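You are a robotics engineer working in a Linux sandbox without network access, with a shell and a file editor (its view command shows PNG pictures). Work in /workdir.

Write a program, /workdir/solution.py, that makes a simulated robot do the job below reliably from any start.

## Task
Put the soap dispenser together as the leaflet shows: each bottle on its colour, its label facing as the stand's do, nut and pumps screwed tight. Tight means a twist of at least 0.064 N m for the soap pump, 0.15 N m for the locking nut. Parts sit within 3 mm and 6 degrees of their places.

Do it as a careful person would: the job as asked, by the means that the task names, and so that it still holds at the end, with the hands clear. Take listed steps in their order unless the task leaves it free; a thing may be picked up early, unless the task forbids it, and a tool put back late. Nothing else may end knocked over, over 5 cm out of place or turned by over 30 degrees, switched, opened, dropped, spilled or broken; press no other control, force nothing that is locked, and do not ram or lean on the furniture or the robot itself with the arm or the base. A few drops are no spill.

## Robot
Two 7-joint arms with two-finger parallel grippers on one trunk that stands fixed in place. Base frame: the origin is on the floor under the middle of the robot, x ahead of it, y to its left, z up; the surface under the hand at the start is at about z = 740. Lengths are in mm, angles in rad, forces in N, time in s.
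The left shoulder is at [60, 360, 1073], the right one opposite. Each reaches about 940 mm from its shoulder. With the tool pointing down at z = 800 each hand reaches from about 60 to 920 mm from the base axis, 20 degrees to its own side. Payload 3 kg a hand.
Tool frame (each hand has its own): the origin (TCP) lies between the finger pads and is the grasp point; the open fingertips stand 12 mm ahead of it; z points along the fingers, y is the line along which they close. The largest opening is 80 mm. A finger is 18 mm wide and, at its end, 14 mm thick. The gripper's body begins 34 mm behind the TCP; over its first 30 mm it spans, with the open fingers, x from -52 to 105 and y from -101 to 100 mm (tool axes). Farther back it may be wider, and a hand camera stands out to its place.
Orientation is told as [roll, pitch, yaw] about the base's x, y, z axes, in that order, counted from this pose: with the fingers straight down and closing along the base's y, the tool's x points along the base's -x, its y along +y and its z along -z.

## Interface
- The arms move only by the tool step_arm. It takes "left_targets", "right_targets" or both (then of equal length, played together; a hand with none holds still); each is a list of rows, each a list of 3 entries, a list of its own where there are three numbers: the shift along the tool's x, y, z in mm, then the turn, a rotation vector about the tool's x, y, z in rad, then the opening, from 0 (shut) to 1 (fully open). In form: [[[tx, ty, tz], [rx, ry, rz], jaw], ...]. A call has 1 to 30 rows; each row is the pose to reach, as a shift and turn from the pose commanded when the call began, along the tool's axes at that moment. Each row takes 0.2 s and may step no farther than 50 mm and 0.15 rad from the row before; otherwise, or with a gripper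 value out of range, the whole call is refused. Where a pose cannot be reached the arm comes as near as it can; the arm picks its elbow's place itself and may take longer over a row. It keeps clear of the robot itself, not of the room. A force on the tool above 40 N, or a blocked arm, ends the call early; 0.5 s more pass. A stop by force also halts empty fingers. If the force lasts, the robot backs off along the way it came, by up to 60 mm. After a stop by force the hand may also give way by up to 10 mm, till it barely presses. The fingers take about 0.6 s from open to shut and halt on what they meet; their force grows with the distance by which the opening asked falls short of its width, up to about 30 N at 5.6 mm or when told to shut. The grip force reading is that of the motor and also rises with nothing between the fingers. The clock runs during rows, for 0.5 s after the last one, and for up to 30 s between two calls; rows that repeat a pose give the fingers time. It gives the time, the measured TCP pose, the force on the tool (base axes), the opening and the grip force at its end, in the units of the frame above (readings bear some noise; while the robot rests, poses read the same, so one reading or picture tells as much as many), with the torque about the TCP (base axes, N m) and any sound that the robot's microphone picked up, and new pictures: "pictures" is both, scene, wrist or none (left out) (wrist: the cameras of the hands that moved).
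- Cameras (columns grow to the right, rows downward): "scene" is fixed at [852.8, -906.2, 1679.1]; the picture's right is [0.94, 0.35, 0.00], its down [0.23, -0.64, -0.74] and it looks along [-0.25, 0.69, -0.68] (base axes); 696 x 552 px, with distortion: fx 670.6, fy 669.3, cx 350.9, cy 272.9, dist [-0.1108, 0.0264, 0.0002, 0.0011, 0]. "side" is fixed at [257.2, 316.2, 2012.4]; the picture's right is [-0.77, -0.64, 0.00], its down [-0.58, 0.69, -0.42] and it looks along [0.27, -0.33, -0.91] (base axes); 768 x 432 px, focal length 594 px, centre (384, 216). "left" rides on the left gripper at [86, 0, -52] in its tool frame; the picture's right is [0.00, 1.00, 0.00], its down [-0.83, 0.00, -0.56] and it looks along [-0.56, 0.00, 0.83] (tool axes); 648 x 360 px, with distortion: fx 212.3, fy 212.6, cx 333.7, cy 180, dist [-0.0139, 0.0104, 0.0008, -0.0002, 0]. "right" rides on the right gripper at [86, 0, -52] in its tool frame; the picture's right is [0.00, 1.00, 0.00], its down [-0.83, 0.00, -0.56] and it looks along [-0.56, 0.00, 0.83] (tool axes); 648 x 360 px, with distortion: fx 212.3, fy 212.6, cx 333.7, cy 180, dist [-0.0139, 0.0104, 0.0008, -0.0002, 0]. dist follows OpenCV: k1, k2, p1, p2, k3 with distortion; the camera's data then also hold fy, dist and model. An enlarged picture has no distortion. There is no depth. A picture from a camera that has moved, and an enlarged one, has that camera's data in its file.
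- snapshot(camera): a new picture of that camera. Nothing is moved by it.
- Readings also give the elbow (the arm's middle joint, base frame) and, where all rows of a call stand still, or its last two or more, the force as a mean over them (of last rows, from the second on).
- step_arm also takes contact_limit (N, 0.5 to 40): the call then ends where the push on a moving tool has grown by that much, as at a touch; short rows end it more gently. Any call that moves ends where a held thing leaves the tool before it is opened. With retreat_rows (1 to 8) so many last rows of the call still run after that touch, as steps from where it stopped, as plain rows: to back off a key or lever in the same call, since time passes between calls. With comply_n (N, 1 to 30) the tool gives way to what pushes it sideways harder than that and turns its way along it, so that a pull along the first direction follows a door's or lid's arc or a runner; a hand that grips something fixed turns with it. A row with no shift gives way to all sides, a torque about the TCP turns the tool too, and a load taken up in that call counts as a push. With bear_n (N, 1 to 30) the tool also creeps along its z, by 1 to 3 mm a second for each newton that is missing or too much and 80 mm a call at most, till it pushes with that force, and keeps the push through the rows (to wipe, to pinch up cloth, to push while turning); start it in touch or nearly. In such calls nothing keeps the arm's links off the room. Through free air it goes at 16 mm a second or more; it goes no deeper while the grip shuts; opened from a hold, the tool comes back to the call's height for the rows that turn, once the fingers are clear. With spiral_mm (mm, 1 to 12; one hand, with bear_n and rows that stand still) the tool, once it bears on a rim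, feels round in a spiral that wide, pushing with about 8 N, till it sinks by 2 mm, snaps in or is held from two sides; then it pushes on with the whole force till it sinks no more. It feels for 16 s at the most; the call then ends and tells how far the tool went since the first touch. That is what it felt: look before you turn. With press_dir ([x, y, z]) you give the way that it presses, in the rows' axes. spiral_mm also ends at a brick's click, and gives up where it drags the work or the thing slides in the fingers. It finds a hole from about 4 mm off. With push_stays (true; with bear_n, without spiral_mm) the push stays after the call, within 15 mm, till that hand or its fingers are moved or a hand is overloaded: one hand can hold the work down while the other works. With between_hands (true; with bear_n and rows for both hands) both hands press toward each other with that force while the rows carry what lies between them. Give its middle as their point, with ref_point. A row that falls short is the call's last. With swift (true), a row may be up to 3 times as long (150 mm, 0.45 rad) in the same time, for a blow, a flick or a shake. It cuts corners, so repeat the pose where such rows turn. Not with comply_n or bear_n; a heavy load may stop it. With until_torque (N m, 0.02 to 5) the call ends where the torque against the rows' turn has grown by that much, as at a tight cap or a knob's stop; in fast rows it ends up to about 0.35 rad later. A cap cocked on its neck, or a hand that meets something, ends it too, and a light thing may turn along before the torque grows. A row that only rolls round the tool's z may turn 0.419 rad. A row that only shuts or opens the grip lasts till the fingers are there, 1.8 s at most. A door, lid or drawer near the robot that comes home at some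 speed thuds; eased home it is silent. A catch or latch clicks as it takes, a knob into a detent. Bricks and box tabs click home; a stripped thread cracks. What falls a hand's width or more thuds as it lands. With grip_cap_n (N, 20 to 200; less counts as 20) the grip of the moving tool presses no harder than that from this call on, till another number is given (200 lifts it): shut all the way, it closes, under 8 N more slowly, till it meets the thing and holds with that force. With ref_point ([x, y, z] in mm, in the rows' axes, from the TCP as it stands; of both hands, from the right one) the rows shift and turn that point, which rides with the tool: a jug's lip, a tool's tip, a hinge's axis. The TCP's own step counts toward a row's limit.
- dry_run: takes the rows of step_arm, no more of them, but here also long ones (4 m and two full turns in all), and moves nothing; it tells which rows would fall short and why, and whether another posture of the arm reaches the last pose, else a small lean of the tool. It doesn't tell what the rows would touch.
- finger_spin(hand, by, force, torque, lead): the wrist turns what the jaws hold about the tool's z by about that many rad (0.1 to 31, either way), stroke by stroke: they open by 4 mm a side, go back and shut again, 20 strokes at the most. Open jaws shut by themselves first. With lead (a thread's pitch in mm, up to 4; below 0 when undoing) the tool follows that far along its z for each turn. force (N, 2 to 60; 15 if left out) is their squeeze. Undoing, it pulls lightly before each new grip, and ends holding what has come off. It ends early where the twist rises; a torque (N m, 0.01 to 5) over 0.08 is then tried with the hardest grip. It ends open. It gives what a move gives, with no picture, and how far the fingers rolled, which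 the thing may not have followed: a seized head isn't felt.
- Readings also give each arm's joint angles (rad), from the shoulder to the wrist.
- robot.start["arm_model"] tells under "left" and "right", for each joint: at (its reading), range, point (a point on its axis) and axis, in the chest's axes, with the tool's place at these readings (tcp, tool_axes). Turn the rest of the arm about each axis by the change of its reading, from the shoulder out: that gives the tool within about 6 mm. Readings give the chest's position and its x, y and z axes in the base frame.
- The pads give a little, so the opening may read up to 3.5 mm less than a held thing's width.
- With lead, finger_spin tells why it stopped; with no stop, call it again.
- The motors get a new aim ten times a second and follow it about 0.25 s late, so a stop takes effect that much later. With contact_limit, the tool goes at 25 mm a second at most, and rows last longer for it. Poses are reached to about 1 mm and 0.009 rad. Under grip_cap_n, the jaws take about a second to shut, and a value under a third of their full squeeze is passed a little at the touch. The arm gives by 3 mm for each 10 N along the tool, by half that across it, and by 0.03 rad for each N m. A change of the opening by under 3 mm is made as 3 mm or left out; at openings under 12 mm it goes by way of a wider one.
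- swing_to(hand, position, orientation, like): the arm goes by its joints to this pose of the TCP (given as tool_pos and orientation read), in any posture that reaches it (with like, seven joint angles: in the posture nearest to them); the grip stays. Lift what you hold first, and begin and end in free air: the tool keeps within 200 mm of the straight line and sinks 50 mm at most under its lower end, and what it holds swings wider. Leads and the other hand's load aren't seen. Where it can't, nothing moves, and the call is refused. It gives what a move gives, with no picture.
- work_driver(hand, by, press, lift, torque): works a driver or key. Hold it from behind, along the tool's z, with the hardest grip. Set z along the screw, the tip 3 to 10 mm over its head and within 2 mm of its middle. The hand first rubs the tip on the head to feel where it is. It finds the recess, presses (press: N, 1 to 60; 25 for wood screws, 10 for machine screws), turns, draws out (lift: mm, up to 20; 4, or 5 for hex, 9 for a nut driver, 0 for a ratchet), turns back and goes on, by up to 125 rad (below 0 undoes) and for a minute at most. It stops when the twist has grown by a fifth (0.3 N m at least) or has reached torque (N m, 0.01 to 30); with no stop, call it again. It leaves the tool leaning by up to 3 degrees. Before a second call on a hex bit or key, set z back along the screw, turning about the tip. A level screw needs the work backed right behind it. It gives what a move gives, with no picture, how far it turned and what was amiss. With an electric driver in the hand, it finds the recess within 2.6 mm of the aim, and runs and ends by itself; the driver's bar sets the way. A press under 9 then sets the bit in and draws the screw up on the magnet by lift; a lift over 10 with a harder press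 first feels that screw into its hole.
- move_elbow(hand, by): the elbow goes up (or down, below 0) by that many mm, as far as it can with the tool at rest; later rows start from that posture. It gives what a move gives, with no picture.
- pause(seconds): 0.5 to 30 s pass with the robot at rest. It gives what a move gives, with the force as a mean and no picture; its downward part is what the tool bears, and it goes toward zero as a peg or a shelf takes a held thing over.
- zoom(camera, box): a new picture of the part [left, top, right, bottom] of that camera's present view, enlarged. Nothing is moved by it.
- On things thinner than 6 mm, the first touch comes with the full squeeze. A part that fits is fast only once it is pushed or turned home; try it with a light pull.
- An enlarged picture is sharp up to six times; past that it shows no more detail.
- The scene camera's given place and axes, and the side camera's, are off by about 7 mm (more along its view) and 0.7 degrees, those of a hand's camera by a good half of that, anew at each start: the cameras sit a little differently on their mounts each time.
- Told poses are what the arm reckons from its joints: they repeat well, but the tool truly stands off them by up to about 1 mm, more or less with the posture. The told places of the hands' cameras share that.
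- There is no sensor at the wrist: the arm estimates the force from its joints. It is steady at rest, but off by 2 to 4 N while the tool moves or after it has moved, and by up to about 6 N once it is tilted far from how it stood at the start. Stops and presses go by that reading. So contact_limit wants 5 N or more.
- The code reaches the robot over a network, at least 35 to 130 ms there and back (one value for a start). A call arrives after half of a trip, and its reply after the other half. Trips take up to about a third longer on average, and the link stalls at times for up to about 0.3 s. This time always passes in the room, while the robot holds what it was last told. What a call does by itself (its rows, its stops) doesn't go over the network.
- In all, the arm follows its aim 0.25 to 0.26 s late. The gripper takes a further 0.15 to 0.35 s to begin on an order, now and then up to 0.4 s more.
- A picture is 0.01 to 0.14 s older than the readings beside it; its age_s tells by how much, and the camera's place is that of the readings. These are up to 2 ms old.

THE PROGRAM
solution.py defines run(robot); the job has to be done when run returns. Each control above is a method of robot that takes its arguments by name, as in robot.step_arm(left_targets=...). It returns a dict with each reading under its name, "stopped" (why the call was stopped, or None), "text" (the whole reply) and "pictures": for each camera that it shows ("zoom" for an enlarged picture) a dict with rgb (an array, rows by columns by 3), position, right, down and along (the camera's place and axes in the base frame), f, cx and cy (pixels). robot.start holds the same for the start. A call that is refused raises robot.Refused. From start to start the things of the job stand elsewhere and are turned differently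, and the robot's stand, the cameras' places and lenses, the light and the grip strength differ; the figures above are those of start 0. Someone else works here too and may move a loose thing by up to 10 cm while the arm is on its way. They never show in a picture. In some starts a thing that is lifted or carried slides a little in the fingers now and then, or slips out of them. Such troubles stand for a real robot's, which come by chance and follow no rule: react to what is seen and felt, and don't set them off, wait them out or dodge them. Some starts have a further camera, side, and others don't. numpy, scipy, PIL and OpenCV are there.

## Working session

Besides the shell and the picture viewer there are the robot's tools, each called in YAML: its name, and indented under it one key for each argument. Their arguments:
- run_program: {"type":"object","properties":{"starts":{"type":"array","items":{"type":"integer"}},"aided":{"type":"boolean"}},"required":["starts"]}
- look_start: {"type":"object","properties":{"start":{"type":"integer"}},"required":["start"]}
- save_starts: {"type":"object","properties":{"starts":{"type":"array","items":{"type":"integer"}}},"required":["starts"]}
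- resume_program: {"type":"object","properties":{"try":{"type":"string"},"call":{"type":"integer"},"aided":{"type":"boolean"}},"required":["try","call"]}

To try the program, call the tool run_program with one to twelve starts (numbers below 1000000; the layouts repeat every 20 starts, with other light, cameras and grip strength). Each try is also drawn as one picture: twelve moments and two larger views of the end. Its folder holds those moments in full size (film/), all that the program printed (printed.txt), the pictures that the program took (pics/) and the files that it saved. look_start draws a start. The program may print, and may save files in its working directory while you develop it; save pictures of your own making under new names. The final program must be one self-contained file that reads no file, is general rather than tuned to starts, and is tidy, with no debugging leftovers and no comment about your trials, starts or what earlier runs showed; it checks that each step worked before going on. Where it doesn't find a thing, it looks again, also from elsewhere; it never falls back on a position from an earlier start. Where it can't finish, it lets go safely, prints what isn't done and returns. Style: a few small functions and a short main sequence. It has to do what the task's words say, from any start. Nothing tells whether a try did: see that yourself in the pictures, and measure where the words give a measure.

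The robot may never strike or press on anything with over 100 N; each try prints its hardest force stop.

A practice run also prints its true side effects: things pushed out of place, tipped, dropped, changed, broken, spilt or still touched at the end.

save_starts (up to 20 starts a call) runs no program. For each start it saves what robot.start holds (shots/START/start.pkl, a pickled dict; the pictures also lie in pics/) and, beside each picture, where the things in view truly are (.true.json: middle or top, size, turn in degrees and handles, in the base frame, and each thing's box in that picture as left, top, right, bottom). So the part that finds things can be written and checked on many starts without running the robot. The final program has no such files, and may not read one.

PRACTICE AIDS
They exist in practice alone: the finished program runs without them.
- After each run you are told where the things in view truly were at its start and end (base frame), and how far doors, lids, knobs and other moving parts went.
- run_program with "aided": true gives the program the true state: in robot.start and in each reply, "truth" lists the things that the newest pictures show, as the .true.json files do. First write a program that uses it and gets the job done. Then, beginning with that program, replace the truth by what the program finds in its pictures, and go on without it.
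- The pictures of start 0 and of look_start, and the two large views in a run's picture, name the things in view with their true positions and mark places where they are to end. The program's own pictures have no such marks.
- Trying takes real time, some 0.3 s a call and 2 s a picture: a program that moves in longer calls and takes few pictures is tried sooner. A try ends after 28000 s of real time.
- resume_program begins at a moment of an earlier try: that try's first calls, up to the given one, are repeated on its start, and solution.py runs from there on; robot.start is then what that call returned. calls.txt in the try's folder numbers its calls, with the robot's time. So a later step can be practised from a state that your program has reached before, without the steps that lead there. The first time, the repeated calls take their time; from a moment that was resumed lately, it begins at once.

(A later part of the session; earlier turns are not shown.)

```bash
cd /workdir && cat src/a_geometry.py src/b_parts.py src/c_vision.py
```

```text
"""Assemble the soap dispenser: bottles, locking bar, nut, pumps. Lengths in mm, angles in rad."""
from contextlib import suppress
from dataclasses import dataclass, field, replace
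from functools import cached_property
from itertools import permutations
from typing import Callable

import cv2
import numpy as np
from scipy import ndimage
from scipy.spatial.transform import Rotation

# ---------------------------------------------------------------- geometry

X, Y, Z = np.eye(3)


def pose(at=(0, 0, 0), turn=(0, 0, 0)):
    """4x4 poses from positions and rotation vectors; both may be batches."""
    at, turn = np.broadcast_arrays(np.array(at, float), np.array(turn, float))
    T = np.zeros(at.shape[:-1] + (4, 4))
    T[..., :3, :3] = Rotation.from_rotvec(turn.reshape(-1, 3).copy()).as_matrix().reshape(at.shape + (3,))
    T[..., :3, 3], T[..., 3, 3] = at, 1
    return T


def spun(axis, angle):
    return pose(turn=np.multiply.outer(angle, axis))


def inverse(T):
    return np.linalg.inv(T)


def turn_of(R):
    return Rotation.from_matrix(R[..., :3, :3]).as_rotvec()


def carry(T, points):
    return points @ np.swapaxes(T[..., :3, :3], -1, -2) + T[..., None, :3, 3]


def point(T, local):
    return T[..., :3, :3] @ np.array(local, float) + T[..., :3, 3]


def nudged(T, step, pivot=(0, 0, 0)):
    """T shifted and turned (base axes) about a point of its own."""
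    middle = point(T, pivot)
    return pose(middle + step[..., :3], step[..., 3:]) @ pose(-middle) @ T


def wrapped(angle):
    return (angle + np.pi) % (2 * np.pi) - np.pi


def length(v):
    return np.linalg.norm(v, axis=-1)


def unit(v):
    return v / np.maximum(length(v), 1e-9)[..., None]


def block(a, b, z0, z1, x=0, y=0, r=0):
    """An upright prism of half widths a and b, its upright edges rounded by r."""
    return x, y, z0, z1, a, b, r


def rod(r, z0, z1, x=0, y=0):
    return block(r, r, z0, z1, x, y, r)


def distance(points, bodies):
    """Signed distance from points to the nearest of the bodies, each a pose and its prisms."""
    best = np.full(points.shape[:-1], 1e3, np.float32)
    for T, prisms in bodies:
        px, py, pz = np.moveaxis(((points - T[:3, 3]) @ T[:3, :3]).astype(np.float32), -1, 0).copy()
        for x, y, z0, z1, a, b, r in prisms:
            u, v = abs(px - x) - (a - r), abs(py - y) - (b - r)
            side = np.sqrt(u.clip(0) ** 2 + v.clip(0) ** 2) + np.maximum(u, v).clip(None, 0) - r
            end = np.maximum(z0 - pz, pz - z1)
            gap = np.sqrt(side.clip(0) ** 2 + end.clip(0) ** 2) + np.maximum(side, end).clip(None, 0)
            best = np.minimum(best, gap)
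    return best


def first_hit(origin, rays, bodies, grow=-0.7):
    """How many ray lengths from the origin each ray meets one of the bodies."""
    best = np.full(len(rays), np.inf, np.float32)
    for T, prisms in bodies:
        x, y, z0, z1, a, b, r = np.float32(prisms).T[..., None]
        ox, oy, oz = np.float32((origin - T[:3, 3]) @ T[:3, :3])
        dx, dy, dz = np.float32(T[:3, :3].T @ rays.T + 1e-7)
        near, far, inset = 0, np.inf, 0.3 * r * (r < a) - grow
        for start, way, half in ((x - ox, dx, a - inset), (y - oy, dy, b - inset), ((z0 + z1) / 2 - oz, dz, (z1 - z0) / 2 + grow)):
            middle, reach = start / way, half / abs(way)
            near, far = np.maximum(near, middle - reach), np.minimum(far, middle + reach)
        flat = dx ** 2 + dy ** 2
        middle = ((x - ox) * dx + (y - oy) * dy) / flat
        square = (np.where(r < a, a + b, r + grow) ** 2 - ((x - ox) * dy - (y - oy) * dx) ** 2 / flat) / flat
        reach = np.sqrt(np.maximum(square, 0))
        near, far = np.maximum(near, middle - reach), np.minimum(far, middle + reach)
        best = np.minimum(best, np.where((near < far) & (near > 0), near, np.inf).min(0))
    return best


# ---------------------------------------------------------------- the parts' drawings

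def outline(*prisms, step=6):
    """Points round the ends of prisms, and the tangents there."""
    points, tangents = [], []
    for x, y, z0, z1, a, b, r in prisms:
        if r == a:
            angle = np.linspace(0, 2 * np.pi, max(6, int(6.3 * r / step)), endpoint=False)
            along = np.c_[-np.sin(angle), np.cos(angle), 0 * angle]
            ring = r * np.cross(along, Z)
        else:
            sides = [(s * way + side * out, way) for way, half, out in ((X, a - r, b * Y), (Y, b - r, a * X))
                     for side in (-1, 1) for s in np.linspace(-half, half, min(int(2 * half / step), 20) + 3)[1:-1]]
            ring, along = map(np.array, zip(*sides))
        for z in {z0, z1}:
            points.append(ring + (x, y, z))
            tangents.append(along)
    return np.vstack(points), np.vstack(tangents)


def grid(*axes):
    return np.stack(np.meshgrid(*axes, indexing="ij"), -1).reshape(-1, len(axes)).astype(float)


def attitudes(yaws, tilts=0, rolls=0):
    """All combinations of these angles (degrees) as poses."""
    return pose(turn=Rotation.from_euler("ZYZ", grid(yaws, tilts, rolls), degrees=True).as_rotvec())


def darkness(rgb):
    return -np.log(rgb.max(1) + 8)


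def greyness(rgb):
    return -np.log(np.ptp(np.log(rgb + 8), axis=1) + 0.1)


@dataclass
class Mark:
    """What tells apart the attitudes in which a part has the same outline."""
    facing: np.ndarray
    points: np.ndarray
    around: np.ndarray
    tone: Callable          # what the points have more of than their surroundings
    contrast: float         # and by how much
    turns: np.ndarray


@dataclass(eq=False)
class Shape:
    solids: list            # prisms that fill it
    edges: list             # prisms whose edges show; those of no height are lines on it
    looks: dict = None      # points of it by what they look like
    middle: tuple = (0, 0, 0)   # a point that has the first of these looks
    rests: np.ndarray = None    # attitudes in which it may be found
    flat: bool = False      # whether it only ever turns about the vertical
    shading: float = 1.0    # how much brightness counts beside colour at its edges
    crisp: float = 0.4      # the share of its edges that show, at least, where it truly is
    mark: Mark = None
    skin: list = None       # prisms that hide its own edges, if it is hollow

    def __post_init__(self):
        self.rims, self.hull = outline(*self.edges, step=2.5), outline(*self.solids)[0]

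    def joined(self, other, T):
        """This shape with another one standing upright in it at T."""
        def placed(prisms):
            return [(*point(T, (x, y, z0)), T[2, 3] + z1, *sizes) for x, y, z0, z1, *sizes in prisms]

        return replace(self, solids=self.solids + placed(other.solids), edges=self.edges + placed(other.edges),
                       looks=self.looks | {look: carry(T, points) for look, points in other.looks.items()})

    def contour(self, eye):
        """Edge points and their tangents as seen from the eye, all in the part's frame."""
        points, tangents = [self.rims[0]], [self.rims[1]]
        for x, y, z0, z1, a, b, r in self.edges:
            heights = np.outer(np.linspace(z0, z1, min(int(z1 - z0) // 2, 20) + 2)[1:-1], Z)
            corners = np.array([(x + i * (a - r), y + j * (b - r), 0) for i in (-1, 1) for j in (-1, 1)])
            bearing = np.cross(corners.mean(0) - eye, unit((corners - eye) * (1, 1, 0)))[:, 2]
            for side, corner in ((1, corners[bearing.argmax()]), (-1, corners[bearing.argmin()])):
                points.append(corner + side * r * unit(np.cross(Z, corner - eye)) + heights)
                tangents.append(0 * heights + Z)
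        return np.vstack(points), np.vstack(tangents)


HUES = {"yellow": (34, 55, 0.45), "blue": (185, 215, 0.3), "green": (68, 115, 0.25)}
PLACES = (62, 0, -62)
ROUND = np.arange(0, 360, 15)

POSTS = [rod(6, 10, 111.4, y=118), rod(6, 10, 111.4, y=-118), rod(3, 111.4, 125, y=-118)]
GROUND = [block(400, 640, -300, -10.6, -55), block(150, 290, -11, 0, -30)]
RACK = Shape(
    solids=[block(95, 18, 0, 78, -5, -215)],
    edges=[block(95, 18, 78, 78, -5, -215), *(rod(3.6, 78, 78, x, -215) for x in (-75, -5, 65))],
    looks={"wood": grid(np.arange(-90, 90, 17), (-226, -204), 78)})
STAND = Shape(
    solids=[block(40, 135, 0, 10), rod(3, 111, 120, y=118), *POSTS, *(block(2, 88, 10, 30, x) for x in (-24, 24)),
            *(block(24, 2, 10, 30, y=y + wall) for y in PLACES for wall in (-24, 24))],
    edges=[block(40, 135, 10, 10), *POSTS, *(rod(15, 11, 11, y=y) for y in PLACES)],
    middle=(0, 0, 11), rests=attitudes(np.arange(-60, 61, 5)), flat=True, crisp=0.3,
    looks={"paint": grid((0, 6, 11), np.add.outer(PLACES, (-8, 0, 8)).ravel(), 11),
           "plain": grid((-10, 5, 20), (-104, -84, -40, -22, 22, 40, 84, 104), 11)})
WORKPLACE = STAND.joined(RACK, pose())
LEAFLET = Shape(
    solids=[block(3, 211, 0, 308, 2)], edges=[block(0.5, 210, 0, 306)],
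    middle=(0, 0, 15), rests=attitudes(np.arange(-15, 16, 3), 30), flat=True,
    looks={"paper": np.r_[grid(0, np.arange(-200, 201, 40), 14), grid(0, (-203, 203), np.arange(20, 120, 12))],
           "plain": np.r_[grid(-9, np.arange(-200, 201, 40), 0), grid(0, (-220, 220), np.arange(5, 50, 5))]})
BAR_TOP = [block(25.6, 132, 15, 15), *(rod(13, 15, 15, y=y) for y in PLACES)]
BAR = Shape(
    solids=[block(26, 132, 0, 15)], skin=[block(26, 132, 14.2, 15.8), *(block(0.8, 132, 0, 15, x) for x in (-25, 25))],
    edges=[*BAR_TOP, *(rod(4, 15, 15, y=y) for y in (-118, 118))],
    middle=(13, 0, 15), rests=attitudes(np.arange(0, 180, 5), (0, 180)), crisp=0.6,
    looks={"edge": outline(*BAR_TOP, step=14)[0]})
NECK = rod(11, 100, 121)
LABEL = Mark(-X, grid(-21, (-12, -4, 4, 12), (40, 52, 66, 70, 74)), grid(-21, (-12, -4, 4, 12), (84, 87, 90)),
             greyness, 0.7, attitudes(ROUND[::6]))
BOTTLES = {colour: Shape(
    solids=[block(21, 21, 0, 99, r=3), NECK], edges=[block(20.5, 20.5, 3, 99, r=4), NECK, rod(8, 121, 121)],
    middle=(0, 0, 50), rests=attitudes(ROUND, (0, 90)), shading=0.6, mark=LABEL,
    looks={colour: np.r_[grid((-17, 17), (-17, 17), np.arange(5, 96, 15)), grid((-5, 5), (-5, 5), (10, 90, 116))]})
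    for colour in HUES}
BORE = Mark(-Z, outline(rod(1.5, 0, 0))[0], outline(rod(5, 0, 0), rod(8, 0, 0), step=3)[0],
            darkness, 0.2, np.array([pose(), pose(15 * Z, np.pi * X)]))
NUT = Shape(
    solids=[rod(12.2, 0, 15), rod(7, 15, 17)], edges=[rod(12.1, 0, 15)], middle=(0, 0, 7.5), shading=0.15, mark=BORE,
    rests=np.r_[attitudes(0), attitudes(ROUND[::4], 40), attitudes(ROUND[:12:2], 90)],
    looks={"brass": outline(rod(9, 3, 12))[0]})
PUMP_SOLIDS = [rod(2.5, 0, 75), rod(15, 75, 94.3), rod(3.8, 94.3, 106.4), rod(10.4, 106.4, 116), block(6, 4, 109, 115, -16)]
PUMP = Shape(
    solids=PUMP_SOLIDS, edges=PUMP_SOLIDS[:-1], middle=(0, 0, 85), rests=attitudes(ROUND, (10, 90)),
    looks={"dark": outline(rod(12, 78, 92), rod(8, 109, 113), step=9)[0], "streak": grid(0, 0, np.arange(64, 0, -4))})
NOZZLE = Shape(solids=PUMP_SOLIDS, edges=PUMP_SOLIDS[-1:], middle=(0, 0, 111), rests=attitudes(np.arange(0, 360, 6)))

PAD_SOLIDS = [block(8.7, 4.6, -5.6, 8.7, y=y) for y in (-44.9, 44.9)]
PADS = Shape(solids=PAD_SOLIDS, edges=PAD_SOLIDS)
HAND = [block(20, 101, -108, -34), block(11, 15, -80, -45, -41), block(14, 12, -82, -48, 94), block(35, 12, -125, -66, 55),
        rod(44, -280, -107), block(24, 101, -150, -100)]


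def fingers(opening):
    return [block(a, b, z0, z1, y=side * (opening / 2 + y)) for side in (-1, 1)
            for a, b, z0, z1, y in ((9, 7, -6, 12, 7), (9.5, 6, -16, -4, 13), (10.5, 9, -34, -15, 16))]


# ---------------------------------------------------------------- seeing

def ramp(value, no, yes):
    return np.clip(2 * (value - no) / (yes - no) - 1, -1, 1)


def disc(size):
    return cv2.getStructuringElement(cv2.MORPH_ELLIPSE, (size, size))


def blot(grey):
    """How much darker a patch is than what lies round it on all sides."""
    grey = cv2.morphologyEx(np.minimum(grey, -0.4), cv2.MORPH_OPEN, disc(5))
    lines = np.ones((1, 61)), np.ones((61, 1)), np.eye(43), np.eye(43)[::-1]
    return np.sort([cv2.morphologyEx(grey, cv2.MORPH_CLOSE, np.uint8(line)) for line in lines], 0)[:2].mean(0) - grey


def told_pose(picture):
    return pose(picture["position"], turn_of(np.c_[picture["right"], picture["down"], picture["along"]]))


class View:
    """An enlarged picture from a hand's camera."""

    def __init__(self, picture, arm, wide):
        self.rgb, self.arm, self.hand, self.wide = picture["rgb"], arm, arm.bodies(), wide
        self.f, self.centre = picture["f"], np.array([picture["cx"], picture["cy"]]) - 0.5
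        self.told, self.tool = told_pose(picture), arm.T

    @property
    def T(self):
        return self.told @ self.arm.mount

    def project(self, local):
        return self.f * local[..., :2] / np.maximum(local[..., 2:], 1) + self.centre

    def shows(self, pixels):
        inside = (pixels > 1) & (pixels < np.array(self.rgb.shape[1::-1]) - 2)
        return inside[..., 0] & inside[..., 1]

    def sees(self, points, bodies):
        eye = self.T[:3, 3]
        seen = self.shows(self.project(carry(inverse(self.T), points)))
        if seen.any():
            seen[seen] = first_hit(eye, points[seen] - eye, [*bodies, *self.hand]) > 1
        return seen

    def has_in_sight(self, shape, T, others):
        return self.sees(carry(T, shape.rims[0]), [(T, shape.solids), *others]).mean() > 0.12

    def colours(self, points, bodies):
        pixels = self.project(carry(inverse(self.T), points[self.sees(points, bodies)]))
        return self.rgb[tuple(np.round(pixels).astype(int).T[::-1])].astype(float)

    @cached_property
    def likeness(self):
        """For each look, how much each pixel has it, from -1 to 1. The pale table top serves as white."""
        rgb = cv2.GaussianBlur(self.rgb.astype(np.float32), (0, 0), 0.8) + 1
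        palest = rgb.min(2)
        low, high = np.percentile(palest, (65, 92))
        rgb /= np.median(rgb[(palest >= low) & (palest <= high)], axis=0)
        hue, strength, value = cv2.split(cv2.cvtColor(rgb, cv2.COLOR_RGB2HSV))
        grey = np.log(rgb.mean(2))

        def tinted(first, last, least):
            return np.minimum(ramp(np.minimum(hue - first, last - hue), -3, 3), ramp(strength, least - 0.08, least + 0.08))

        looks = {colour: tinted(*bounds) for colour, bounds in HUES.items()}
        streak = np.minimum(ramp(cv2.morphologyEx(grey, cv2.MORPH_TOPHAT, disc(9)), 0.03, 0.2), ramp(strength, 0.36, 0.26))
        looks.update(
            paint=np.max(list(looks.values()), 0), wood=tinted(20, 40, 0.35), plain=ramp(strength, 0.25, 0.08),
            brass=cv2.morphologyEx(tinted(33, 55, 0.35), cv2.MORPH_CLOSE, disc(7)),
            paper=np.minimum(tinted(10, 50, 0.16), ramp(strength, 0.5, 0.4)),
            dark=np.minimum(ramp(blot(grey), 0, 0.45), ramp(strength, 0.55, 0.4)),
            streak=cv2.dilate(np.minimum(streak, ramp(value, 0.3, 0.6)), disc(3)),
            edge=ramp(cv2.morphologyEx(grey, cv2.MORPH_GRADIENT, disc(5)), 0.05, 0.3))
        return {look: cv2.GaussianBlur(image, (0, 0), 1).astype(np.float16) for look, image in looks.items()}

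    def depths(self, bodies):
        """The depth of the known bodies at every fourth pixel; what lies beyond them all is left out."""
        rows, columns = (np.arange(2, size, 4) for size in self.rgb.shape[:2])
        rays = (grid(columns, rows, self.f) - (*self.centre, 0)) / self.f @ self.T[:3, :3].T
        depths = first_hit(self.T[:3, 3], rays, [*bodies, *self.hand], 0.5).reshape(len(columns), -1).T
        return np.nan_to_num(depths, posinf=0) if bodies else depths

    def edges_near(self, pixels, across, spread, shading):
        """How far across each contour point an edge lies, and how sure that is."""
        stride = max(0.5, spread / 4)
        steps = stride * np.arange(-14, 15)
        (left, top), (right, bottom) = np.maximum(0, [pixels.min(0) - 18 * stride, pixels.max(0) + 18 * stride]).astype(int)
        image = cv2.GaussianBlur(np.sqrt(np.float32(self.rgb[top:bottom, left:right])), (0, 0), max(0.7, stride))
        lines = pixels[:, None] - (left, top) + steps[:, None] * across[:, None]
        beside = (1 + stride) * across[:, None, ::-1] * (1, -1)
        profile = sum(cv2.remap(image, np.float32(lines + k * beside), None, cv2.INTER_LINEAR, None, cv2.BORDER_REPLICATE)
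                      for k in (-1, 0, 1)) / 3
        change = profile[:, 4:] - profile[:, :-4]
        grey = change.mean(2, keepdims=True)
        energy = length(2 * (change - grey) + shading * grey) ** 2
        peak = (energy[:, 1:-1] >= energy[:, 2:]) & (energy[:, 1:-1] > energy[:, :-2])
        strength = peak * (energy / (energy + 4))[:, 1:-1] * np.exp(-0.5 * (steps[3:-3] / spread) ** 2)
        total = strength.sum(1)
        return strength @ steps[3:-3] / (total + 1e-9), total / (total + 0.15)


def align(shape, views, placed, slack, spreads, others=()):
    """Least-squares values, each within about its slack, that lay the shape's edges on the pictures' edges.

    placed(values, view) gives the poses of the shape and the camera. Also tells the share of edges that show.
    """
    values, share = np.zeros(len(slack)), 0
    for spread in spreads:
        normal, pull, found = np.diag(1 / np.square(slack)), -values / np.square(slack), []
        for view in views:
            T, camera = np.broadcast_arrays(*placed(values + 1e-4 * np.eye(len(slack) + 1)[:, 1:], view))
            relative, eye = inverse(camera) @ T, camera[0, :3, 3]
            points, tangents = shape.contour(point(inverse(T[0]), eye))
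            seen = view.sees(carry(view.T @ relative[0], points), [(view.T @ relative[0], shape.skin or shape.solids), *others])
            if seen.sum() < 8:
                continue
            local = carry(relative, points[seen])
            pixels = view.project(local)
            across = unit(view.project(local[0] + 0.1 * tangents[seen] @ relative[0, :3, :3].T) - pixels[0])[:, ::-1] * (1, -1)
            sigma = max(1.0, spread * view.f / np.median(local[0, :, 2]))
            offset, sure = view.edges_near(pixels[0], across, sigma, shape.shading)
            slope = ((pixels[1:] - pixels[0]) * across).sum(2) / 1e-4
            normal += slope * sure @ slope.T / sigma ** 2
            pull += slope * sure @ offset / sigma ** 2
            found.extend(sure)
        values += np.linalg.solve(normal, pull)
        share = sum(found) / (len(found) + 10)
    return values, share


def calibrate(stand, views, arms, play, spread):
    """Fit the stand's place and each camera's place on its mount, within that play at the tool, to all pictures at once."""
    def mount(values, arm):
        own = values[..., 6 * arms.index(arm) + 6:]
        return nudged(arm.mount, own[..., :6], inverse(arm.camera @ arm.mount)[:3, 3])

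    def placed(values, view):
        return nudged(stand, values[..., :6]), view.told @ mount(values, view.arm)

    slack = [5, 5, 0.02, 1e-5, 1e-5, 0.03] + [play, play, play, 0.01, 0.01, 0.01] * len(arms)
    values, share = align(WORKPLACE, views, placed, slack, np.geomspace(spread, 0.4, 8 + spread))
    for arm in arms:
        arm.mount = mount(values, arm)
    return nudged(stand, values[:6]), share


def zero_on_pads(arm, views):
    """Shift a camera on its mount so that the pads of its open hand show where they are."""
    step, _ = align(PADS, views, lambda step, view: (view.tool, view.T @ pose(step)), (3, 3, 3), np.geomspace(3, 0.2, 10))
    arm.mount = arm.mount @ pose(step)


def fit(shape, T, views, others, slack=(5, 5, 5, 0.2, 0.2, 0.2), spreads=(3, 2, 2, 1.4, 1, 0.7, 0.5, 0.4)):
    """The pose near T that suits the pictures best, and the share of the edges that show there."""
    views = [view for view in views if view.sees(carry(T, shape.rims[0]), []).any()]
    values, share = align(shape, views, lambda step, view: (nudged(T, step, shape.middle), view.T), slack, spreads, others)
    return nudged(T, values, shape.middle), share


def shown(shape, T, views, others, spread=0.4):
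    """The share of a shape's edges that show where this pose puts them."""
    return fit(shape, T, views, others, [1e-3] * 6, [spread])[1]


def by_mark(shape, T, views, others):
    """Of the poses with the same outline, the one whose mark shows best, and by how much it beats the next."""
    mark, scores = shape.mark, []
    for turned in T @ mark.turns:
        total, count = 0, 0.3
        for view in views:
            squarely = unit(point(inverse(turned), view.T[:3, 3]) - mark.points.mean(0)) @ mark.facing
            if squarely > 0.2:
                inner, outer = (mark.tone(view.colours(carry(turned, points), others)) for points in (mark.points, mark.around))
                if len(inner) > 0.4 * len(mark.points) and len(outer) > 2:
                    contrast, weight = np.percentile(inner, 25) - np.percentile(outer, 75), squarely * (0.3 if view.wide else 1)
                    total, count = total + weight * ramp(contrast, 0, mark.contrast), count + weight
        scores.append(total / count)
    return T @ mark.turns[np.argmax(scores)], np.diff(np.sort(scores))[-1]


def by_nozzle(T, views, others):
    """A pump's pose, spun to where the edges of its nozzle show best."""
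    views = [view for view in views if view.sees(carry(T, outline(rod(18, 111, 111))[0]), others).any()]
    shares = np.array([shown(NOZZLE, turned, views, others, 0.6) for turned in T @ NOZZLE.rests])
    best = NOZZLE.rests[shares.argmax()]
    offsets = turn_of(inverse(best) @ NOZZLE.rests)[:, 2]
    return T @ best @ spun(Z, np.average(offsets, weights=(abs(offsets) < 0.25) * (shares ** 8 + 1e-12)))


def orient(shape, T, views, others):
    if shape is PUMP:
        return by_nozzle(T, views, others), 1
    return by_mark(shape, T, views, others) if shape.mark else (T, 1)


class Evidence:
    """What several views say about the look of points that no known body hides."""

    def __init__(self, views, bodies):
        self.bodies = bodies
        self.sights = [(view, inverse(view.T), view.depths(bodies)) for view in views if view.wide]

    def at(self, look, points):
        total, count, listed = 0, 0, points.reshape(-1, 3)
        for view, T, depths in self.sights:
            local = carry(T, listed)
            pixels = view.project(local)
            seen = view.shows(pixels)
            column, row = (pixels.T * seen + 0.5).astype(int)
            seen &= local[:, 2] < depths[row // 4, column // 4]
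            total, count = total + seen * view.likeness[look][row, column].astype(np.float32), count + seen
        total[count == 0] = -3 * (distance(listed[count == 0], self.bodies) < 0)
        return (total / (count + 1.5)).reshape(points.shape[:-1])

    def of(self, shape, T):
        return np.mean([self.at(look, carry(T, points)).mean(-1) for look, points in shape.looks.items()], 0)


def apart(points, scores, gap, count):
    """Indices of the best points, none within gap of a better one."""
    order, chosen = np.argsort(-scores)[:20000], []
    while len(order) and len(chosen) < count:
        chosen.append(order[0])
        order = order[length(points[order] - points[order[0]]) > gap]
    return chosen


def guesses(shape, evidence, spots, count=4):
    """The likeliest distinct poses of a shape whose middle is at one of the spots, by random hill climbing."""
    random = np.random.default_rng(0)
    spots = spots[apart(spots, evidence.at(next(iter(shape.looks)), spots), 7, 400 if shape.flat else 120)]
    T = (pose(spots)[:, None] @ shape.rests @ pose(np.negative(shape.middle))).reshape(-1, 4, 4)
    ends = np.vstack(list(shape.looks.values()))[[0, -1]]
    turn = 1 / length(ends - shape.middle).max()
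    scale = np.array([1, 1, 0, 0, 0, turn] if shape.flat else [1, 1, 1, 1.5 * turn, 1.5 * turn, 1.5 * turn])
    score = evidence.of(shape, T)
    for keep, stride in ((60, 6), (30, 4), (16, 2.5), (8, 1.5), (count, 0.8)):
        T = T[apart(carry(T, ends).reshape(-1, 6), score, 22, keep)]
        for _ in range(5):
            steps = random.normal(0, stride, (len(T), 16, 6)) * scale * np.linspace(0, 1, 16)[:, None]
            trials = nudged(T[:, None], steps, shape.middle)
            scores = evidence.of(shape, trials)
            T, score = trials[range(len(T)), scores.argmax(1)], scores.max(1)
    return T[np.argsort(-score)]


def find(shape, views, spots, others, last):
    """The best pose of a shape among the spots or at its last pose, and a score from -1 to 1."""
    evidence = Evidence(views, others)
    slack = (5, 5, 1, 0.003, 0.003, 0.1) if shape.flat else (3, 3, 3, 0.3, 0.3, 0.3)

    def best(poses):
        fits = [fit(shape, T, views, others, slack) for T in poses if T is not None]
        return max(((T, (evidence.of(shape, T) + 2 * share - 1) / 2) for T, share in fits), key=lambda found: found[1])

    T, score = best([*guesses(shape, evidence, spots), last])
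    return best(pose(point(T, NUT.middle)) @ NUT.rests @ pose(np.negative(NUT.middle))) if shape is NUT else (T, score)
```

```bash
cd /workdir && cat src/d_arm.py src/e_plan.py src/f_robot.py
```

```text
# ---------------------------------------------------------------- kinematics

class Chain:
    """Forward and inverse kinematics of one arm, for batches of postures."""

    def __init__(self, model, chest):
        self.zero = np.array(model["at"])
        self.low, self.high = np.array(model["range"]).T
        self.points = carry(chest, np.array(model["point"] + [model["tcp"]]))
        self.axes = unit(np.array(model["axis"])) @ chest[:3, :3].T
        self.tool = chest[:3, :3] @ Rotation.from_matrix(np.array(model["tool_axes"]).T).as_matrix()

    def forward(self, q):
        """The tool's poses, and the joints' points and axes."""
        R, at = np.tile(np.eye(3), (len(q), 1, 1)), np.tile(self.points[0], (len(q), 1))
        points, axes = [], []
        for axis, link, angle in zip(self.axes, np.diff(self.points, axis=0), (q - self.zero).T[..., None, None]):
            points.append(at)
            axes.append(R @ axis)
            K = np.cross(np.eye(3), axis)
            R = R @ (np.eye(3) + np.sin(angle) * K + (1 - np.cos(angle)) * (K @ K))
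            at = at + R @ link
        T = np.tile(np.eye(4), (len(q), 1, 1))
        T[:, :3, :3], T[:, :3, 3] = R @ self.tool, at
        return T, np.stack(points, 1), np.stack(axes, 1)

    def follow(self, q, goals, steps=8, relax=0.0):
        """The postures that q leads to at the goals, and their room to the joints' ends (below 0: out of reach)."""
        low = np.maximum(self.low, [-9, -9, -9, 0.62, -9, -9, -9])
        high = np.minimum(self.high, [9, 9, 9, 9, 9, 2.6, 9])
        for step in range(steps + 1):
            T, points, axes = self.forward(q)
            turn = np.cross(T[:, :3, :3], goals[:, :3, :3], axis=1).sum(2) / 2
            facing = (T[:, :3, :3] * goals[:, :3, :3]).sum((1, 2)) > 1
            error = np.c_[(goals[:, :3, 3] - T[:, :3, 3]) / 300, np.where(facing[:, None], turn, unit(turn))]
            if step == steps:
                return q, np.where(length(error) < 0.004, np.minimum(q - low, high - q).min(1), -length(error))
            J = np.concatenate([np.cross(axes, T[:, None, :3, 3] - points) / 300, axes], 2)
            ease = np.exp(3 * (low - q)) - np.exp(3 * (q - high)) - 0.15 * q * [0, 0, 1, 0, 0.3, 0, 0]
            ease *= relax * (step < steps - 4)
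            error -= np.einsum("nji,nj->ni", J, ease)
            move = ease + (J @ np.linalg.solve(np.swapaxes(J, 1, 2) @ J + 0.003 * np.eye(6), error[..., None]))[..., 0]
            q = np.clip(q + move / np.maximum(1, abs(move).max(1) / 0.5)[:, None], low, high)

    def solve(self, goals):
        """A roomy, elbow-up posture for each goal."""
        way = goals[:, :3, 3] - 150 * goals[:, :3, 2] - self.points[0]
        bearing, sense = np.arctan2(way[:, 1], way[:, 0]), self.axes[0, 2]
        heading = np.arctan2(-goals[:, 1, 0] - goals[:, 0, 1], goals[:, 1, 1] - goals[:, 0, 0])
        middle = (self.low[6] + self.high[6]) / 2
        seed = np.tile([0, 0.3, 0, 2.0, 0, 0.9, 0.0], (len(goals), 1))
        seed[:, 0] = sense * bearing
        seed[:, 6] = middle + wrapped(sense * (bearing - heading) - middle)
        q, room = self.follow(seed, goals, 20, 0.5)
        for elbow in (0.9, -0.9):
            cramped = np.flatnonzero(room < 0.3)
            other, more = self.follow(seed[cramped] + [elbow, 0.3, -elbow, 0, 0, 0, 0], goals[cramped], 20, 0.5)
            better = more > room[cramped]
            q[cramped[better]], room[cramped[better]] = other[better], more[better]
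        return q, room

    def wound(self, q):
        """How far the wrist stands clockwise of the middle of its range."""
        return (q[..., 6] - (self.low[6] + self.high[6]) / 2) * (self.axes[6] @ self.tool[:, 2])

    def forearm(self, q):
        """Points from the elbow to the wrist."""
        points = self.forward(q)[1]
        return np.linspace(points[:, 3], points[:, 4], 6, axis=1)


# ---------------------------------------------------------------- planning

TABLE = 740
TABLE_TOP = pose(TABLE * Z), [block(2000, 2000, -300, 0)]
CLEAR = TABLE + 195     # a height above everything but the leaflet
BLOCKED = 100           # what a pose costs at least if it touches something or is out of reach
LEEWAY = np.array([5, 9, 3, 0.14, 0.17, 0.14])      # how far the open hand may stand off a grip


def balls(prisms, small=2.0, step=7):
    """Balls (x, y, z, radius) that line prisms."""
    found = []
    for x, y, z0, z1, a, b, r in prisms:
        half = np.array([a, b, (z1 - z0) / 2])
        radius = min(max(r, small), half.min())
        cells = grid(*(np.linspace(-1, 1, int(np.ceil(2 * h / max(step, radius))) + 1) for h in half - radius))
        centres = cells[abs(cells).max(1) == 1] * (half - radius) + (x, y, (z0 + z1) / 2)
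        found.append(np.c_[centres, np.full(len(centres), radius)])
    return np.vstack(found)


FINGER_BALLS = balls(fingers(0), 1, 9)
HAND_BALLS = np.r_[FINGER_BALLS, balls([block(20, 101, -42, -34)], 4, 11), balls(HAND[1:3], 3, 14),
                   balls([HAND[0], *HAND[3:]], 20), np.insert(outline(rod(40, -111, -111), step=9)[0], 3, 4, 1)]


def hand_balls(T, opening, load=None):
    """The centres and radii of the balls of a hand and its load (in the tool's frame), for a batch of poses."""
    own = HAND_BALLS
    if load:
        extra = balls(load[1], 4, 14)
        own = np.r_[own, np.c_[carry(load[0], extra[:, :3]), extra[:, 3]]]
    side = np.sign(own[:, 1]) * (np.arange(len(own)) < len(FINGER_BALLS))
    return carry(T, own[:, :3] + np.multiply.outer(opening, np.outer(side / 2, Y))), own[:, 3]


def risk(centres, radii, bodies, rises=(0,)):
    """A cost for each set of balls that grows as they near bodies, there or on their way straight up."""
    cost, (x, y, z) = np.zeros(len(centres)), np.float32(np.moveaxis(centres, -1, 0)).copy()
    reach = np.float32(radii + 15)
    for T, prisms in bodies:
        corners = carry(T, np.vstack([grid((u - a, u + a), (v - b, v + b), ends) for u, v, *ends, a, b, _ in prisms]))
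        low, high, gap = corners.min(0), corners.max(0), np.full(len(centres), 15.0)
        sets, near = np.nonzero((x > low[0] - reach) & (x < high[0] + reach) & (y > low[1] - reach) & (y < high[1] + reach)
                                & (z < high[2] + reach) & (cost < 4 * BLOCKED)[:, None])
        for rise in rises:
            gaps = distance(centres[sets, near] + rise * Z, [(T, prisms)]) - radii[near]
            np.minimum.at(gap, sets, gaps)
            sets, near = sets[gap[sets] > -8], near[gap[sets] > -8]
        cost += (3 if prisms is GROUND else 10) * (1 / gap.clip(1) - 1 / 15) + (gap < 1) * (BLOCKED + 20 * (1 - gap))
    return cost


def hand_risk(T, opening, bodies):
    opening, cost = np.broadcast_to(opening, len(T)), np.full(len(T), np.inf)
    downward = np.flatnonzero(T[:, 2, 2] < -0.25)
    for some in np.array_split(downward, len(downward) // 400 + 1):
        cost[some] = risk(*hand_balls(T[some], opening[some]), bodies, (0, 10, 22, 40, 70)) + 2 * (1 + T[some, 2, 2])
    return cost


def posture_cost(arm, q, room, bodies):
    """What speaks against postures: joints near their ends, or a forearm near something."""
    cramp = np.where(room > 0.1, 0.6 / room.clip(0.1), BLOCKED + 10 + 3000 * (-room).clip(0))
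    return cramp + risk(arm.chain.forearm(q), np.full(6, 75), bodies)


def reaching(arm, T, cost, bodies, count=150):
    """The costs of the cheapest tool poses with those of the arm's postures added, and these postures."""
    chosen = np.argsort(cost)[:min(count, (cost < 4 * BLOCKED).sum())]
    total, q = np.full(len(T), np.inf), np.zeros((len(T), 7))
    q[chosen], room = arm.chain.solve(T[chosen])
    total[chosen] = cost[chosen] + posture_cost(arm, q[chosen], room, bodies)
    return total, q


@dataclass
class Grip:
    T: np.ndarray       # the tool's pose in the part's frame
    width: float
    cost: float
    firm: bool          # whether it holds the part truly enough to fit it
    skew: float = 0     # how far the shutting fingers are to turn the part
    off: np.ndarray = field(default_factory=lambda: np.zeros(6))    # how the open hand stands off T
    spare: float = 9    # how much wider than needed it opens

    @property
    def opening(self):
        return self.width + self.spare + 2 * abs(self.off[1])

    @property
    def taking(self):
        return self.T @ pose(self.off[:3], self.off[3:] + self.skew * Z) if self.skew or self.off.any() else self.T

    def holding(self, taking):
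        """The tool's pose in the part's frame once the shutting fingers have drawn the part straight."""
        off = inverse(self.T) @ taking
        return self.T @ pose(off[:3, 3] * (1, 0, 1), turn_of(off) * Y)


def side_grips(height, width, back, spins, tilts, cost=0.0, firm=True, roll=0, skew=0):
    """Grips across a part's axis, with the tool tilted away from that axis."""
    tools = pose(height * Z) @ attitudes(spins, np.add(tilts, 180), roll) @ pose(-back * Z)
    return [Grip(T, width, cost, firm, np.radians(skew)) for T in tools]


def grips(shape, T):
    """All the ways to hold a part that has this pose."""
    up = T[2, :3]
    level = ROUND + np.degrees(np.arctan2(up[1], up[0]))
    slant = np.outer((-1, 1), (8, 20, 35, 45, 55, 65, 75, 90, 105, 115, 125, 135)).ravel()
    if shape is BAR:
        return [Grip(pose(y * Y) @ grip.T, 51.5, abs(y) / 10, True, off=np.r_[aside * Y, 0, 0, 0])
                for y in (0, -31, 31, -85, 85) for aside in (-9, 0, 9) for grip in side_grips(15.5, 0, 0, (90, 270), 0)]
    if shape is NUT:
        steep = np.r_[0, slant[abs(slant) < 60]]
        if abs(up[2]) < 0.5:
            return side_grips(7.5, 24, 7.5, level, slant, 2) + [
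                grip for width, roll in ((28, 0), (24, 90)) for skew in (0, -30, 30) for grip in
                side_grips(7.5, width, 7.5, level, (-120, -90, -60, 60, 90, 120), 4 + abs(skew) / 8, False, roll, skew)]
        return (side_grips(7.5, 24, 7.5, level, 0) + side_grips(7.5, 24, 7.5, level, slant, 2)
                + side_grips(12, 24, 7.5, level, steep, 3) + side_grips(3, 24, 7.5, level, steep + 180, 3))
    if shape is PUMP:
        collar = side_grips(85, 30, 4.5, level, 0) + side_grips(85, 30, 4.5, level, slant, 1)
        if up[2] > 0.7:
            return collar
        lengthwise = [grip for skew in (0, -15, 15, -28, 28) for grip in
                      side_grips(95.5, 41 + abs(skew) / 4, 16.5, level, (-90, 90), 3 + abs(skew) / 5, False, 90, skew)]
        tube = [grip for height in (63, 46, 28, 10) for skew in (0, -25, 25) for grip in
                side_grips(height, 5 + abs(skew) / 3, 8, level[::12], slant, 8 + abs(skew) / 6 - height / 20, False, 0, skew)]
        return collar + lengthwise + tube
    return (side_grips(90, 42, 4, ROUND[::6], 0) + side_grips(113, 22, 3, level, 0, 5)
            + [grip for height in (90, 78, 50, 20, 6) for grip in side_grips(height, 42, 4, ROUND[::6], slant, 2 + abs(height - 78) / 20)])


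def shunning(part, tools):
    """A cost for tool poses that are like those of grips that failed."""
    return sum(10 * np.exp(-np.square((tools - failed) / (0.6, 0.6, 0.6, 15)).sum((1, 2))) for failed in part.failures)


def taking_costs(part, options, bodies, arms):
    """For each arm, what it costs to take the part by each of the grips, and its postures there."""
    tools = part.T @ [grip.taking for grip in options]
    cost = hand_risk(tools, [grip.opening for grip in options], [*bodies, part.body]) + 4 * abs(tools[:, 2, 1])
    cost += [grip.cost + 2 * np.square(grip.off / LEEWAY).sum() for grip in options]
    return map(np.array, zip(*(reaching(arm, tools, cost + shunning(part, tools), bodies) for arm in arms)))


def eased(part, options, bodies, arms):
    """Grips that are a little off the best of these, so as to get at a part in a tight spot."""
    random = np.random.default_rng(len(part.failures))

    def varied(grip, stride):
        step = random.normal(0, stride, 7)
        return replace(grip, off=np.clip(grip.off + step[:6] * LEEWAY, -LEEWAY, LEEWAY), spare=np.clip(grip.spare + 6 * step[6], 3, 14))

    families = [[grip] for grip in options]
    for keep, stride in ((24, 0.5), (18, 0.4), (12, 0.3), (8, 0.2), (6, 0.15), (4, 0.1), (4, 0)):
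        cost, _ = taking_costs(part, sum(families, []), bodies, arms)
        cost = cost.min(0).reshape(len(families), -1)
        options = [families[i][cost[i].argmin()] for i in np.argsort(cost.min(1))[:keep]]
        families = [[varied(grip, size) for size in np.linspace(0, 1.4 * stride, 360 // keep)] for grip in options]
    return options


@dataclass
class Move:
    arm: "Arm"
    grip: Grip
    goal: np.ndarray        # where the part is to stand
    postures: tuple         # the arm's, as it takes the part and as it sets it down
    cost: float


def access(part, bodies, arms):
    """What it costs at least to take a part, up to the cost of a blocked grip."""
    return min(next(taking_costs(part, grips(part.shape, part.T), bodies, arms)).min(), BLOCKED)


def parting(part, width, fitting):
    """How wide the hand opens to leave a part. A standing pump's nozzle has to pass between the pads."""
    return 48 if fitting and part.shape is PUMP else width + 9


def plan_move(part, goals, bodies, arms, fitting):
    """The cheapest way to take a part and set it at one of the goals, or None."""
    options = [grip for grip in grips(part.shape, part.T) if grip.firm or not fitting]
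    options = [grip for goal in goals[:1] for grip, cost in zip(options, hand_risk(
        goal @ [grip.T for grip in options], [grip.opening for grip in options], [TABLE_TOP])) if cost < 2 * BLOCKED]
    if not options:
        return None
    costs, starts = taking_costs(part, options, bodies, arms)
    if costs.min() > 16 and not fitting:
        options = eased(part, options, bodies, arms)
        costs, starts = taking_costs(part, options, bodies, arms)
    chosen = np.argsort(costs.min(0))[:np.clip((costs.min(0) < BLOCKED).sum(), 1, 1500 // len(goals))]
    which, where = grid(chosen, range(len(goals))).astype(int).T
    tools = np.vstack([goals @ options[i].holding(options[i].taking) for i in chosen])
    setting = hand_risk(tools, [parting(part, options[i].width, fitting) for i in which], bodies)
    moves = []
    for arm, cost, start in zip(arms, costs, starts):
        total, end = reaching(arm, tools, cost[which] + setting, bodies)
        total += 0.3 * abs(start[which] - arm.joints).max(1) + 0.3 * abs(start[which] - end).max(1)
        best = total.argmin()
        moves.append(Move(arm, options[which[best]], goals[where[best]], (start[which[best]], end[best]), total[best]))
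    return min((move for move in moves if move.cost < BLOCKED), key=lambda move: move.cost, default=None)


def resting_places(part, board, bodies, tilt):
    """Poses at free spots of the table where a part may be set down with its axis at that angle from the vertical."""
    axis = part.T[:3, 2]
    tipping = spun(unit(np.cross(Z, axis + 1e-3 * X)), tilt - np.arccos(axis[2].clip(-1, 1)))
    attitude = tipping @ pose(turn=turn_of(part.T)) @ pose(np.negative(part.shape.middle))
    spots = np.r_[grid((-280, -260, -240), np.arange(-440, 441, 20), 0), grid(np.arange(-220, 0, 20), (-440, -400, 400, 440), 0)]
    spots = carry(board, spots) * (1, 1, 0) + (TABLE - carry(attitude, part.shape.hull)[:, 2].min()) * Z
    others = [body for body in bodies if body[1] is not GROUND]
    liking = distance(spots, others).clip(0, 160) - abs(spots[:, 0] - 520) / 8 - abs(spots[:, 1] - part.T[1, 3]) / 12
    places = (pose(spots[apart(spots, liking, 110, 4)])[:, None] @ attitudes(ROUND[::2]) @ attitude).reshape(-1, 4, 4)
    hulls = carry(places, part.shape.hull)
    return places[(distance(hulls, others).min(1) > 30) & (distance(hulls, [(board, GROUND[1:])]).min(1) > 20)]


def way_up(arm, T, q, bodies):
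    """The pose and posture by which the arm best comes to T from the clear height, or leaves it."""
    centres, radii = arm.balls(T)
    shifts = grid((0, -35, -70), (0, -45, 45), max(0, CLEAR - (centres[:, 2] - radii).min()))
    q, room = arm.chain.follow(np.tile(q, (len(shifts), 1)), pose(shifts) @ T, 14)
    cost = posture_cost(arm, q, room, bodies) + length(shifts[:, :2]) / 12
    cost += np.max([risk(*arm.balls(pose(share * shifts) @ T), bodies) for share in (0.2, 0.4, 0.6, 0.8, 1)], 0)
    return pose(shifts[cost.argmin()]) @ T, q[cost.argmin()]


def way_out(arm, bodies):
    """The pose to which the open hand best backs away from a part: along its fingers, straight up or in between."""
    shifts = 30 * unit(np.linspace(-arm.aim[:3, 2], Z, 4))
    cost = np.max([risk(*arm.balls(pose(share * shifts) @ arm.aim), bodies) for share in (0.25, 0.5, 0.75)], 0)
    cost += risk(*arm.balls(pose(shifts) @ arm.aim), bodies, (0, 10, 22, 40)) + np.linspace(0, 2, 4)
    return pose(shifts[cost.argmin()]) @ arm.aim


def detour(arm, end, bodies):
    """No posture if the straight swing from the arm's posture to the end is clear, else one to swing through."""
    def cost(*postures):
        q = np.vstack([np.linspace(a, b, 4 + int(6 * abs(b - a).max()))[1:] for a, b in zip(postures, postures[1:])])[:-1]
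        tools = arm.chain.forward(q)[0]
        centres, radii = arm.balls(tools)
        sag = tools[[0, -1], 2, 3].min() - tools[:, 2, 3]
        return (risk(centres, radii + 8, bodies) + risk(arm.chain.forearm(q), np.full(6, 75), bodies) + sag.clip(0) / 5).max()

    if cost(arm.joints, end) < 5:
        return []
    middle = (arm.joints + end) / 2
    shifts = grid((0, -80, -160), 0, (50, 120, 200))
    vias, _ = arm.chain.follow(np.tile(middle, (len(shifts), 1)), pose(shifts) @ arm.chain.forward(middle[None])[0])
    return [vias[np.argmin([cost(arm.joints, via, end) for via in vias] + length(shifts) / 100)]]


# ---------------------------------------------------------------- an arm

DOWN = spun(Y, np.pi)


class Mishap(Exception):
    """A step didn't go as it should."""


class Arm:
    def __init__(self, robot, readings, name):
        self.robot, self.readings, self.name, self.side = robot, readings, name, 1 if name == "left" else -1
        chest = pose(readings["chest position"], turn_of(np.transpose(readings["chest axes"])))
        self.chain, self.lens = Chain(readings["arm_model"][name], chest), readings["pictures"][name]
        self.camera = inverse(self.T) @ told_pose(self.lens)
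        self.mount = pose()     # how the camera truly stands off its told place
        self.aim, self.opening = self.T, 80     # as last asked for
        self.load = None        # what it holds: the pose in the tool's frame, and the prisms
        self.park = pose((330, 560 * self.side, 1080), -0.5 * self.side * Z) @ DOWN

    def read(self, name):
        return np.array(self.readings[f"{self.name}_{name}"], float)

    @property
    def T(self):
        return pose(self.read("tool_pos"), Rotation.from_euler("xyz", self.read("orientation")).as_rotvec()) @ DOWN

    @property
    def joints(self):
        return self.read("joint angles")

    @property
    def width(self):
        return float(self.read("grip_width"))

    @property
    def twist(self):
        return self.read("torque")[2]

    @property
    def wound(self):
        return self.chain.wound(self.joints)

    def bodies(self):
        return [(self.T, HAND + fingers(self.width))]

    def balls(self, T):
        return hand_balls(T, self.width, self.load)

    def call(self, control, **arguments):
        try:
            reply = getattr(self.robot, control)(**arguments)
        except self.robot.Refused as refusal:
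            raise Mishap(f"the {self.name} arm refused: {refusal}") from refusal
        self.readings.update(reply)
        return reply

    def step(self, rows, **options):
        """Play rows of shift, turn and opening; tells why they stopped early, if they did."""
        rows = [[np.float64(shift).tolist(), np.float64(turn).tolist(), min(float(opening) / 80, 1)] for shift, turn, opening in rows]
        stopped = self.call("step_arm", **{f"{self.name}_targets": rows}, **options)["stopped"]
        self.aim = self.aim @ pose(*rows[-1][:2])
        if stopped or "bear_n" in options or self.short_of(self.aim) and length(self.read("contact_force")) < 5:
            self.aim = self.T
        return stopped

    def short_of(self, T):
        return length(self.T[:3, 3] - T[:3, 3]) > 3 or length(turn_of(inverse(self.T) @ T)) > 0.05

    def play(self, rows):
        if stopped := self.step(rows):
            raise Mishap(stopped)

    def gliding(self, T, stride):
        """Rows that lead straight to T by that many mm each."""
        way = inverse(self.aim) @ T
        shift, turn = way[:3, 3], turn_of(way)
        count = min(int(max(length(shift) / stride, length(turn) / 0.12)) + 1, 30)
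        return [(shift * i / count, turn * i / count, self.opening) for i in range(1, count + 1)]

    def rolling(self, angle, advance=0):
        """Rows that roll the tool clockwise about its axis and advance along it."""
        return [(share * advance * Z, share * angle * Z, self.opening) for share in np.linspace(0, 1, int(abs(angle) / 0.41) + 2)[1:]]

    def move(self, T, stride=30):
        self.play(self.gliding(T, stride))

    def feel(self, T, stride):
        """Go straight toward T as far as the first touch; tells whether there was one."""
        return self.step(self.gliding(T, stride), contact_limit=7)

    def lower(self, T, stride):
        """Feel down to T from straight above it."""
        self.move(pose((self.aim - T)[2, 3] * Z) @ T, 10)
        self.feel(T, stride)

    def swing(self, T, q):
        """Go by the joints; a wide swing is made in halves."""
        middle = (self.joints + q) / 2
        halfway = self.chain.forward(middle[None])[0][0]
        if length((halfway - (self.T + T) / 2)[:3, 3]) > 120:
            self.swing(halfway, middle)
        orientation = Rotation.from_matrix((T @ DOWN)[:3, :3]).as_euler("xyz")
        reply = self.call("swing_to", hand=self.name, position=T[:3, 3].tolist(), orientation=orientation.tolist(), like=q.tolist())
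        self.aim = self.T if reply["stopped"] or self.short_of(T) else T
        if reply["stopped"]:
            raise Mishap(reply["stopped"])

    def set_jaws(self, opening, **options):
        self.opening = opening
        self.step([(0 * Z, 0 * Z, opening)], **options)

    def regrip(self, back):
        """Let go, roll back by that angle and take hold again."""
        wide, rows = self.width + 10, self.rolling(-back)
        self.play([(0 * Z, 0 * Z, wide), *((shift, turn, wide) for shift, turn, _ in rows), rows[-1]])

    def spin(self, by, torque):
        """Turn what the jaws hold, stroke by stroke, and let go; tells whether the twist rose to that torque."""
        stopped = self.call("finger_spin", hand=self.name, by=by, force=60, torque=torque)["stopped"]
        self.aim, self.opening = self.T, self.width
        return "torque asked" in (stopped or "")

    def picture(self, low, high, wide=False):
        size = self.lens["rgb"].shape[1::-1]
        box = np.r_[np.clip(low, 0, np.subtract(size, 30)), np.clip(high, 30, size)].astype(int).tolist()
        return View(self.call("zoom", camera=self.name, box=box)["pictures"]["zoom"], self, wide)

    def overview(self, tiled=False):
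        """A wide view of what lies under the hand and, if asked, closer views of its quarters."""
        corner, quarter = np.array([self.lens["cx"] - 216, 0]), np.array([216, 120])
        tiles = corner + quarter * grid((0, 1), (0, 1))[:4 * tiled]
        return [self.picture(corner, corner + 2 * quarter, True), *(self.picture(tile, tile + quarter) for tile in tiles)]

    def look_at_pads(self):
        view = self.look(carry(self.T, PADS.hull))
        view.hand = []
        return view

    def look(self, points, margin=12):
        """A view that just takes in the points."""
        local = carry(inverse(self.T @ self.camera @ self.mount), points)
        pixels = self.lens["f"] * local[:, :2] / local[:, 2:].clip(10) + (self.lens["cx"], self.lens["cy"])
        border = max(margin * self.lens["f"] / np.median(local[:, 2]), 20)
        return self.picture(pixels.min(0) - border, pixels.max(0) + border)
```

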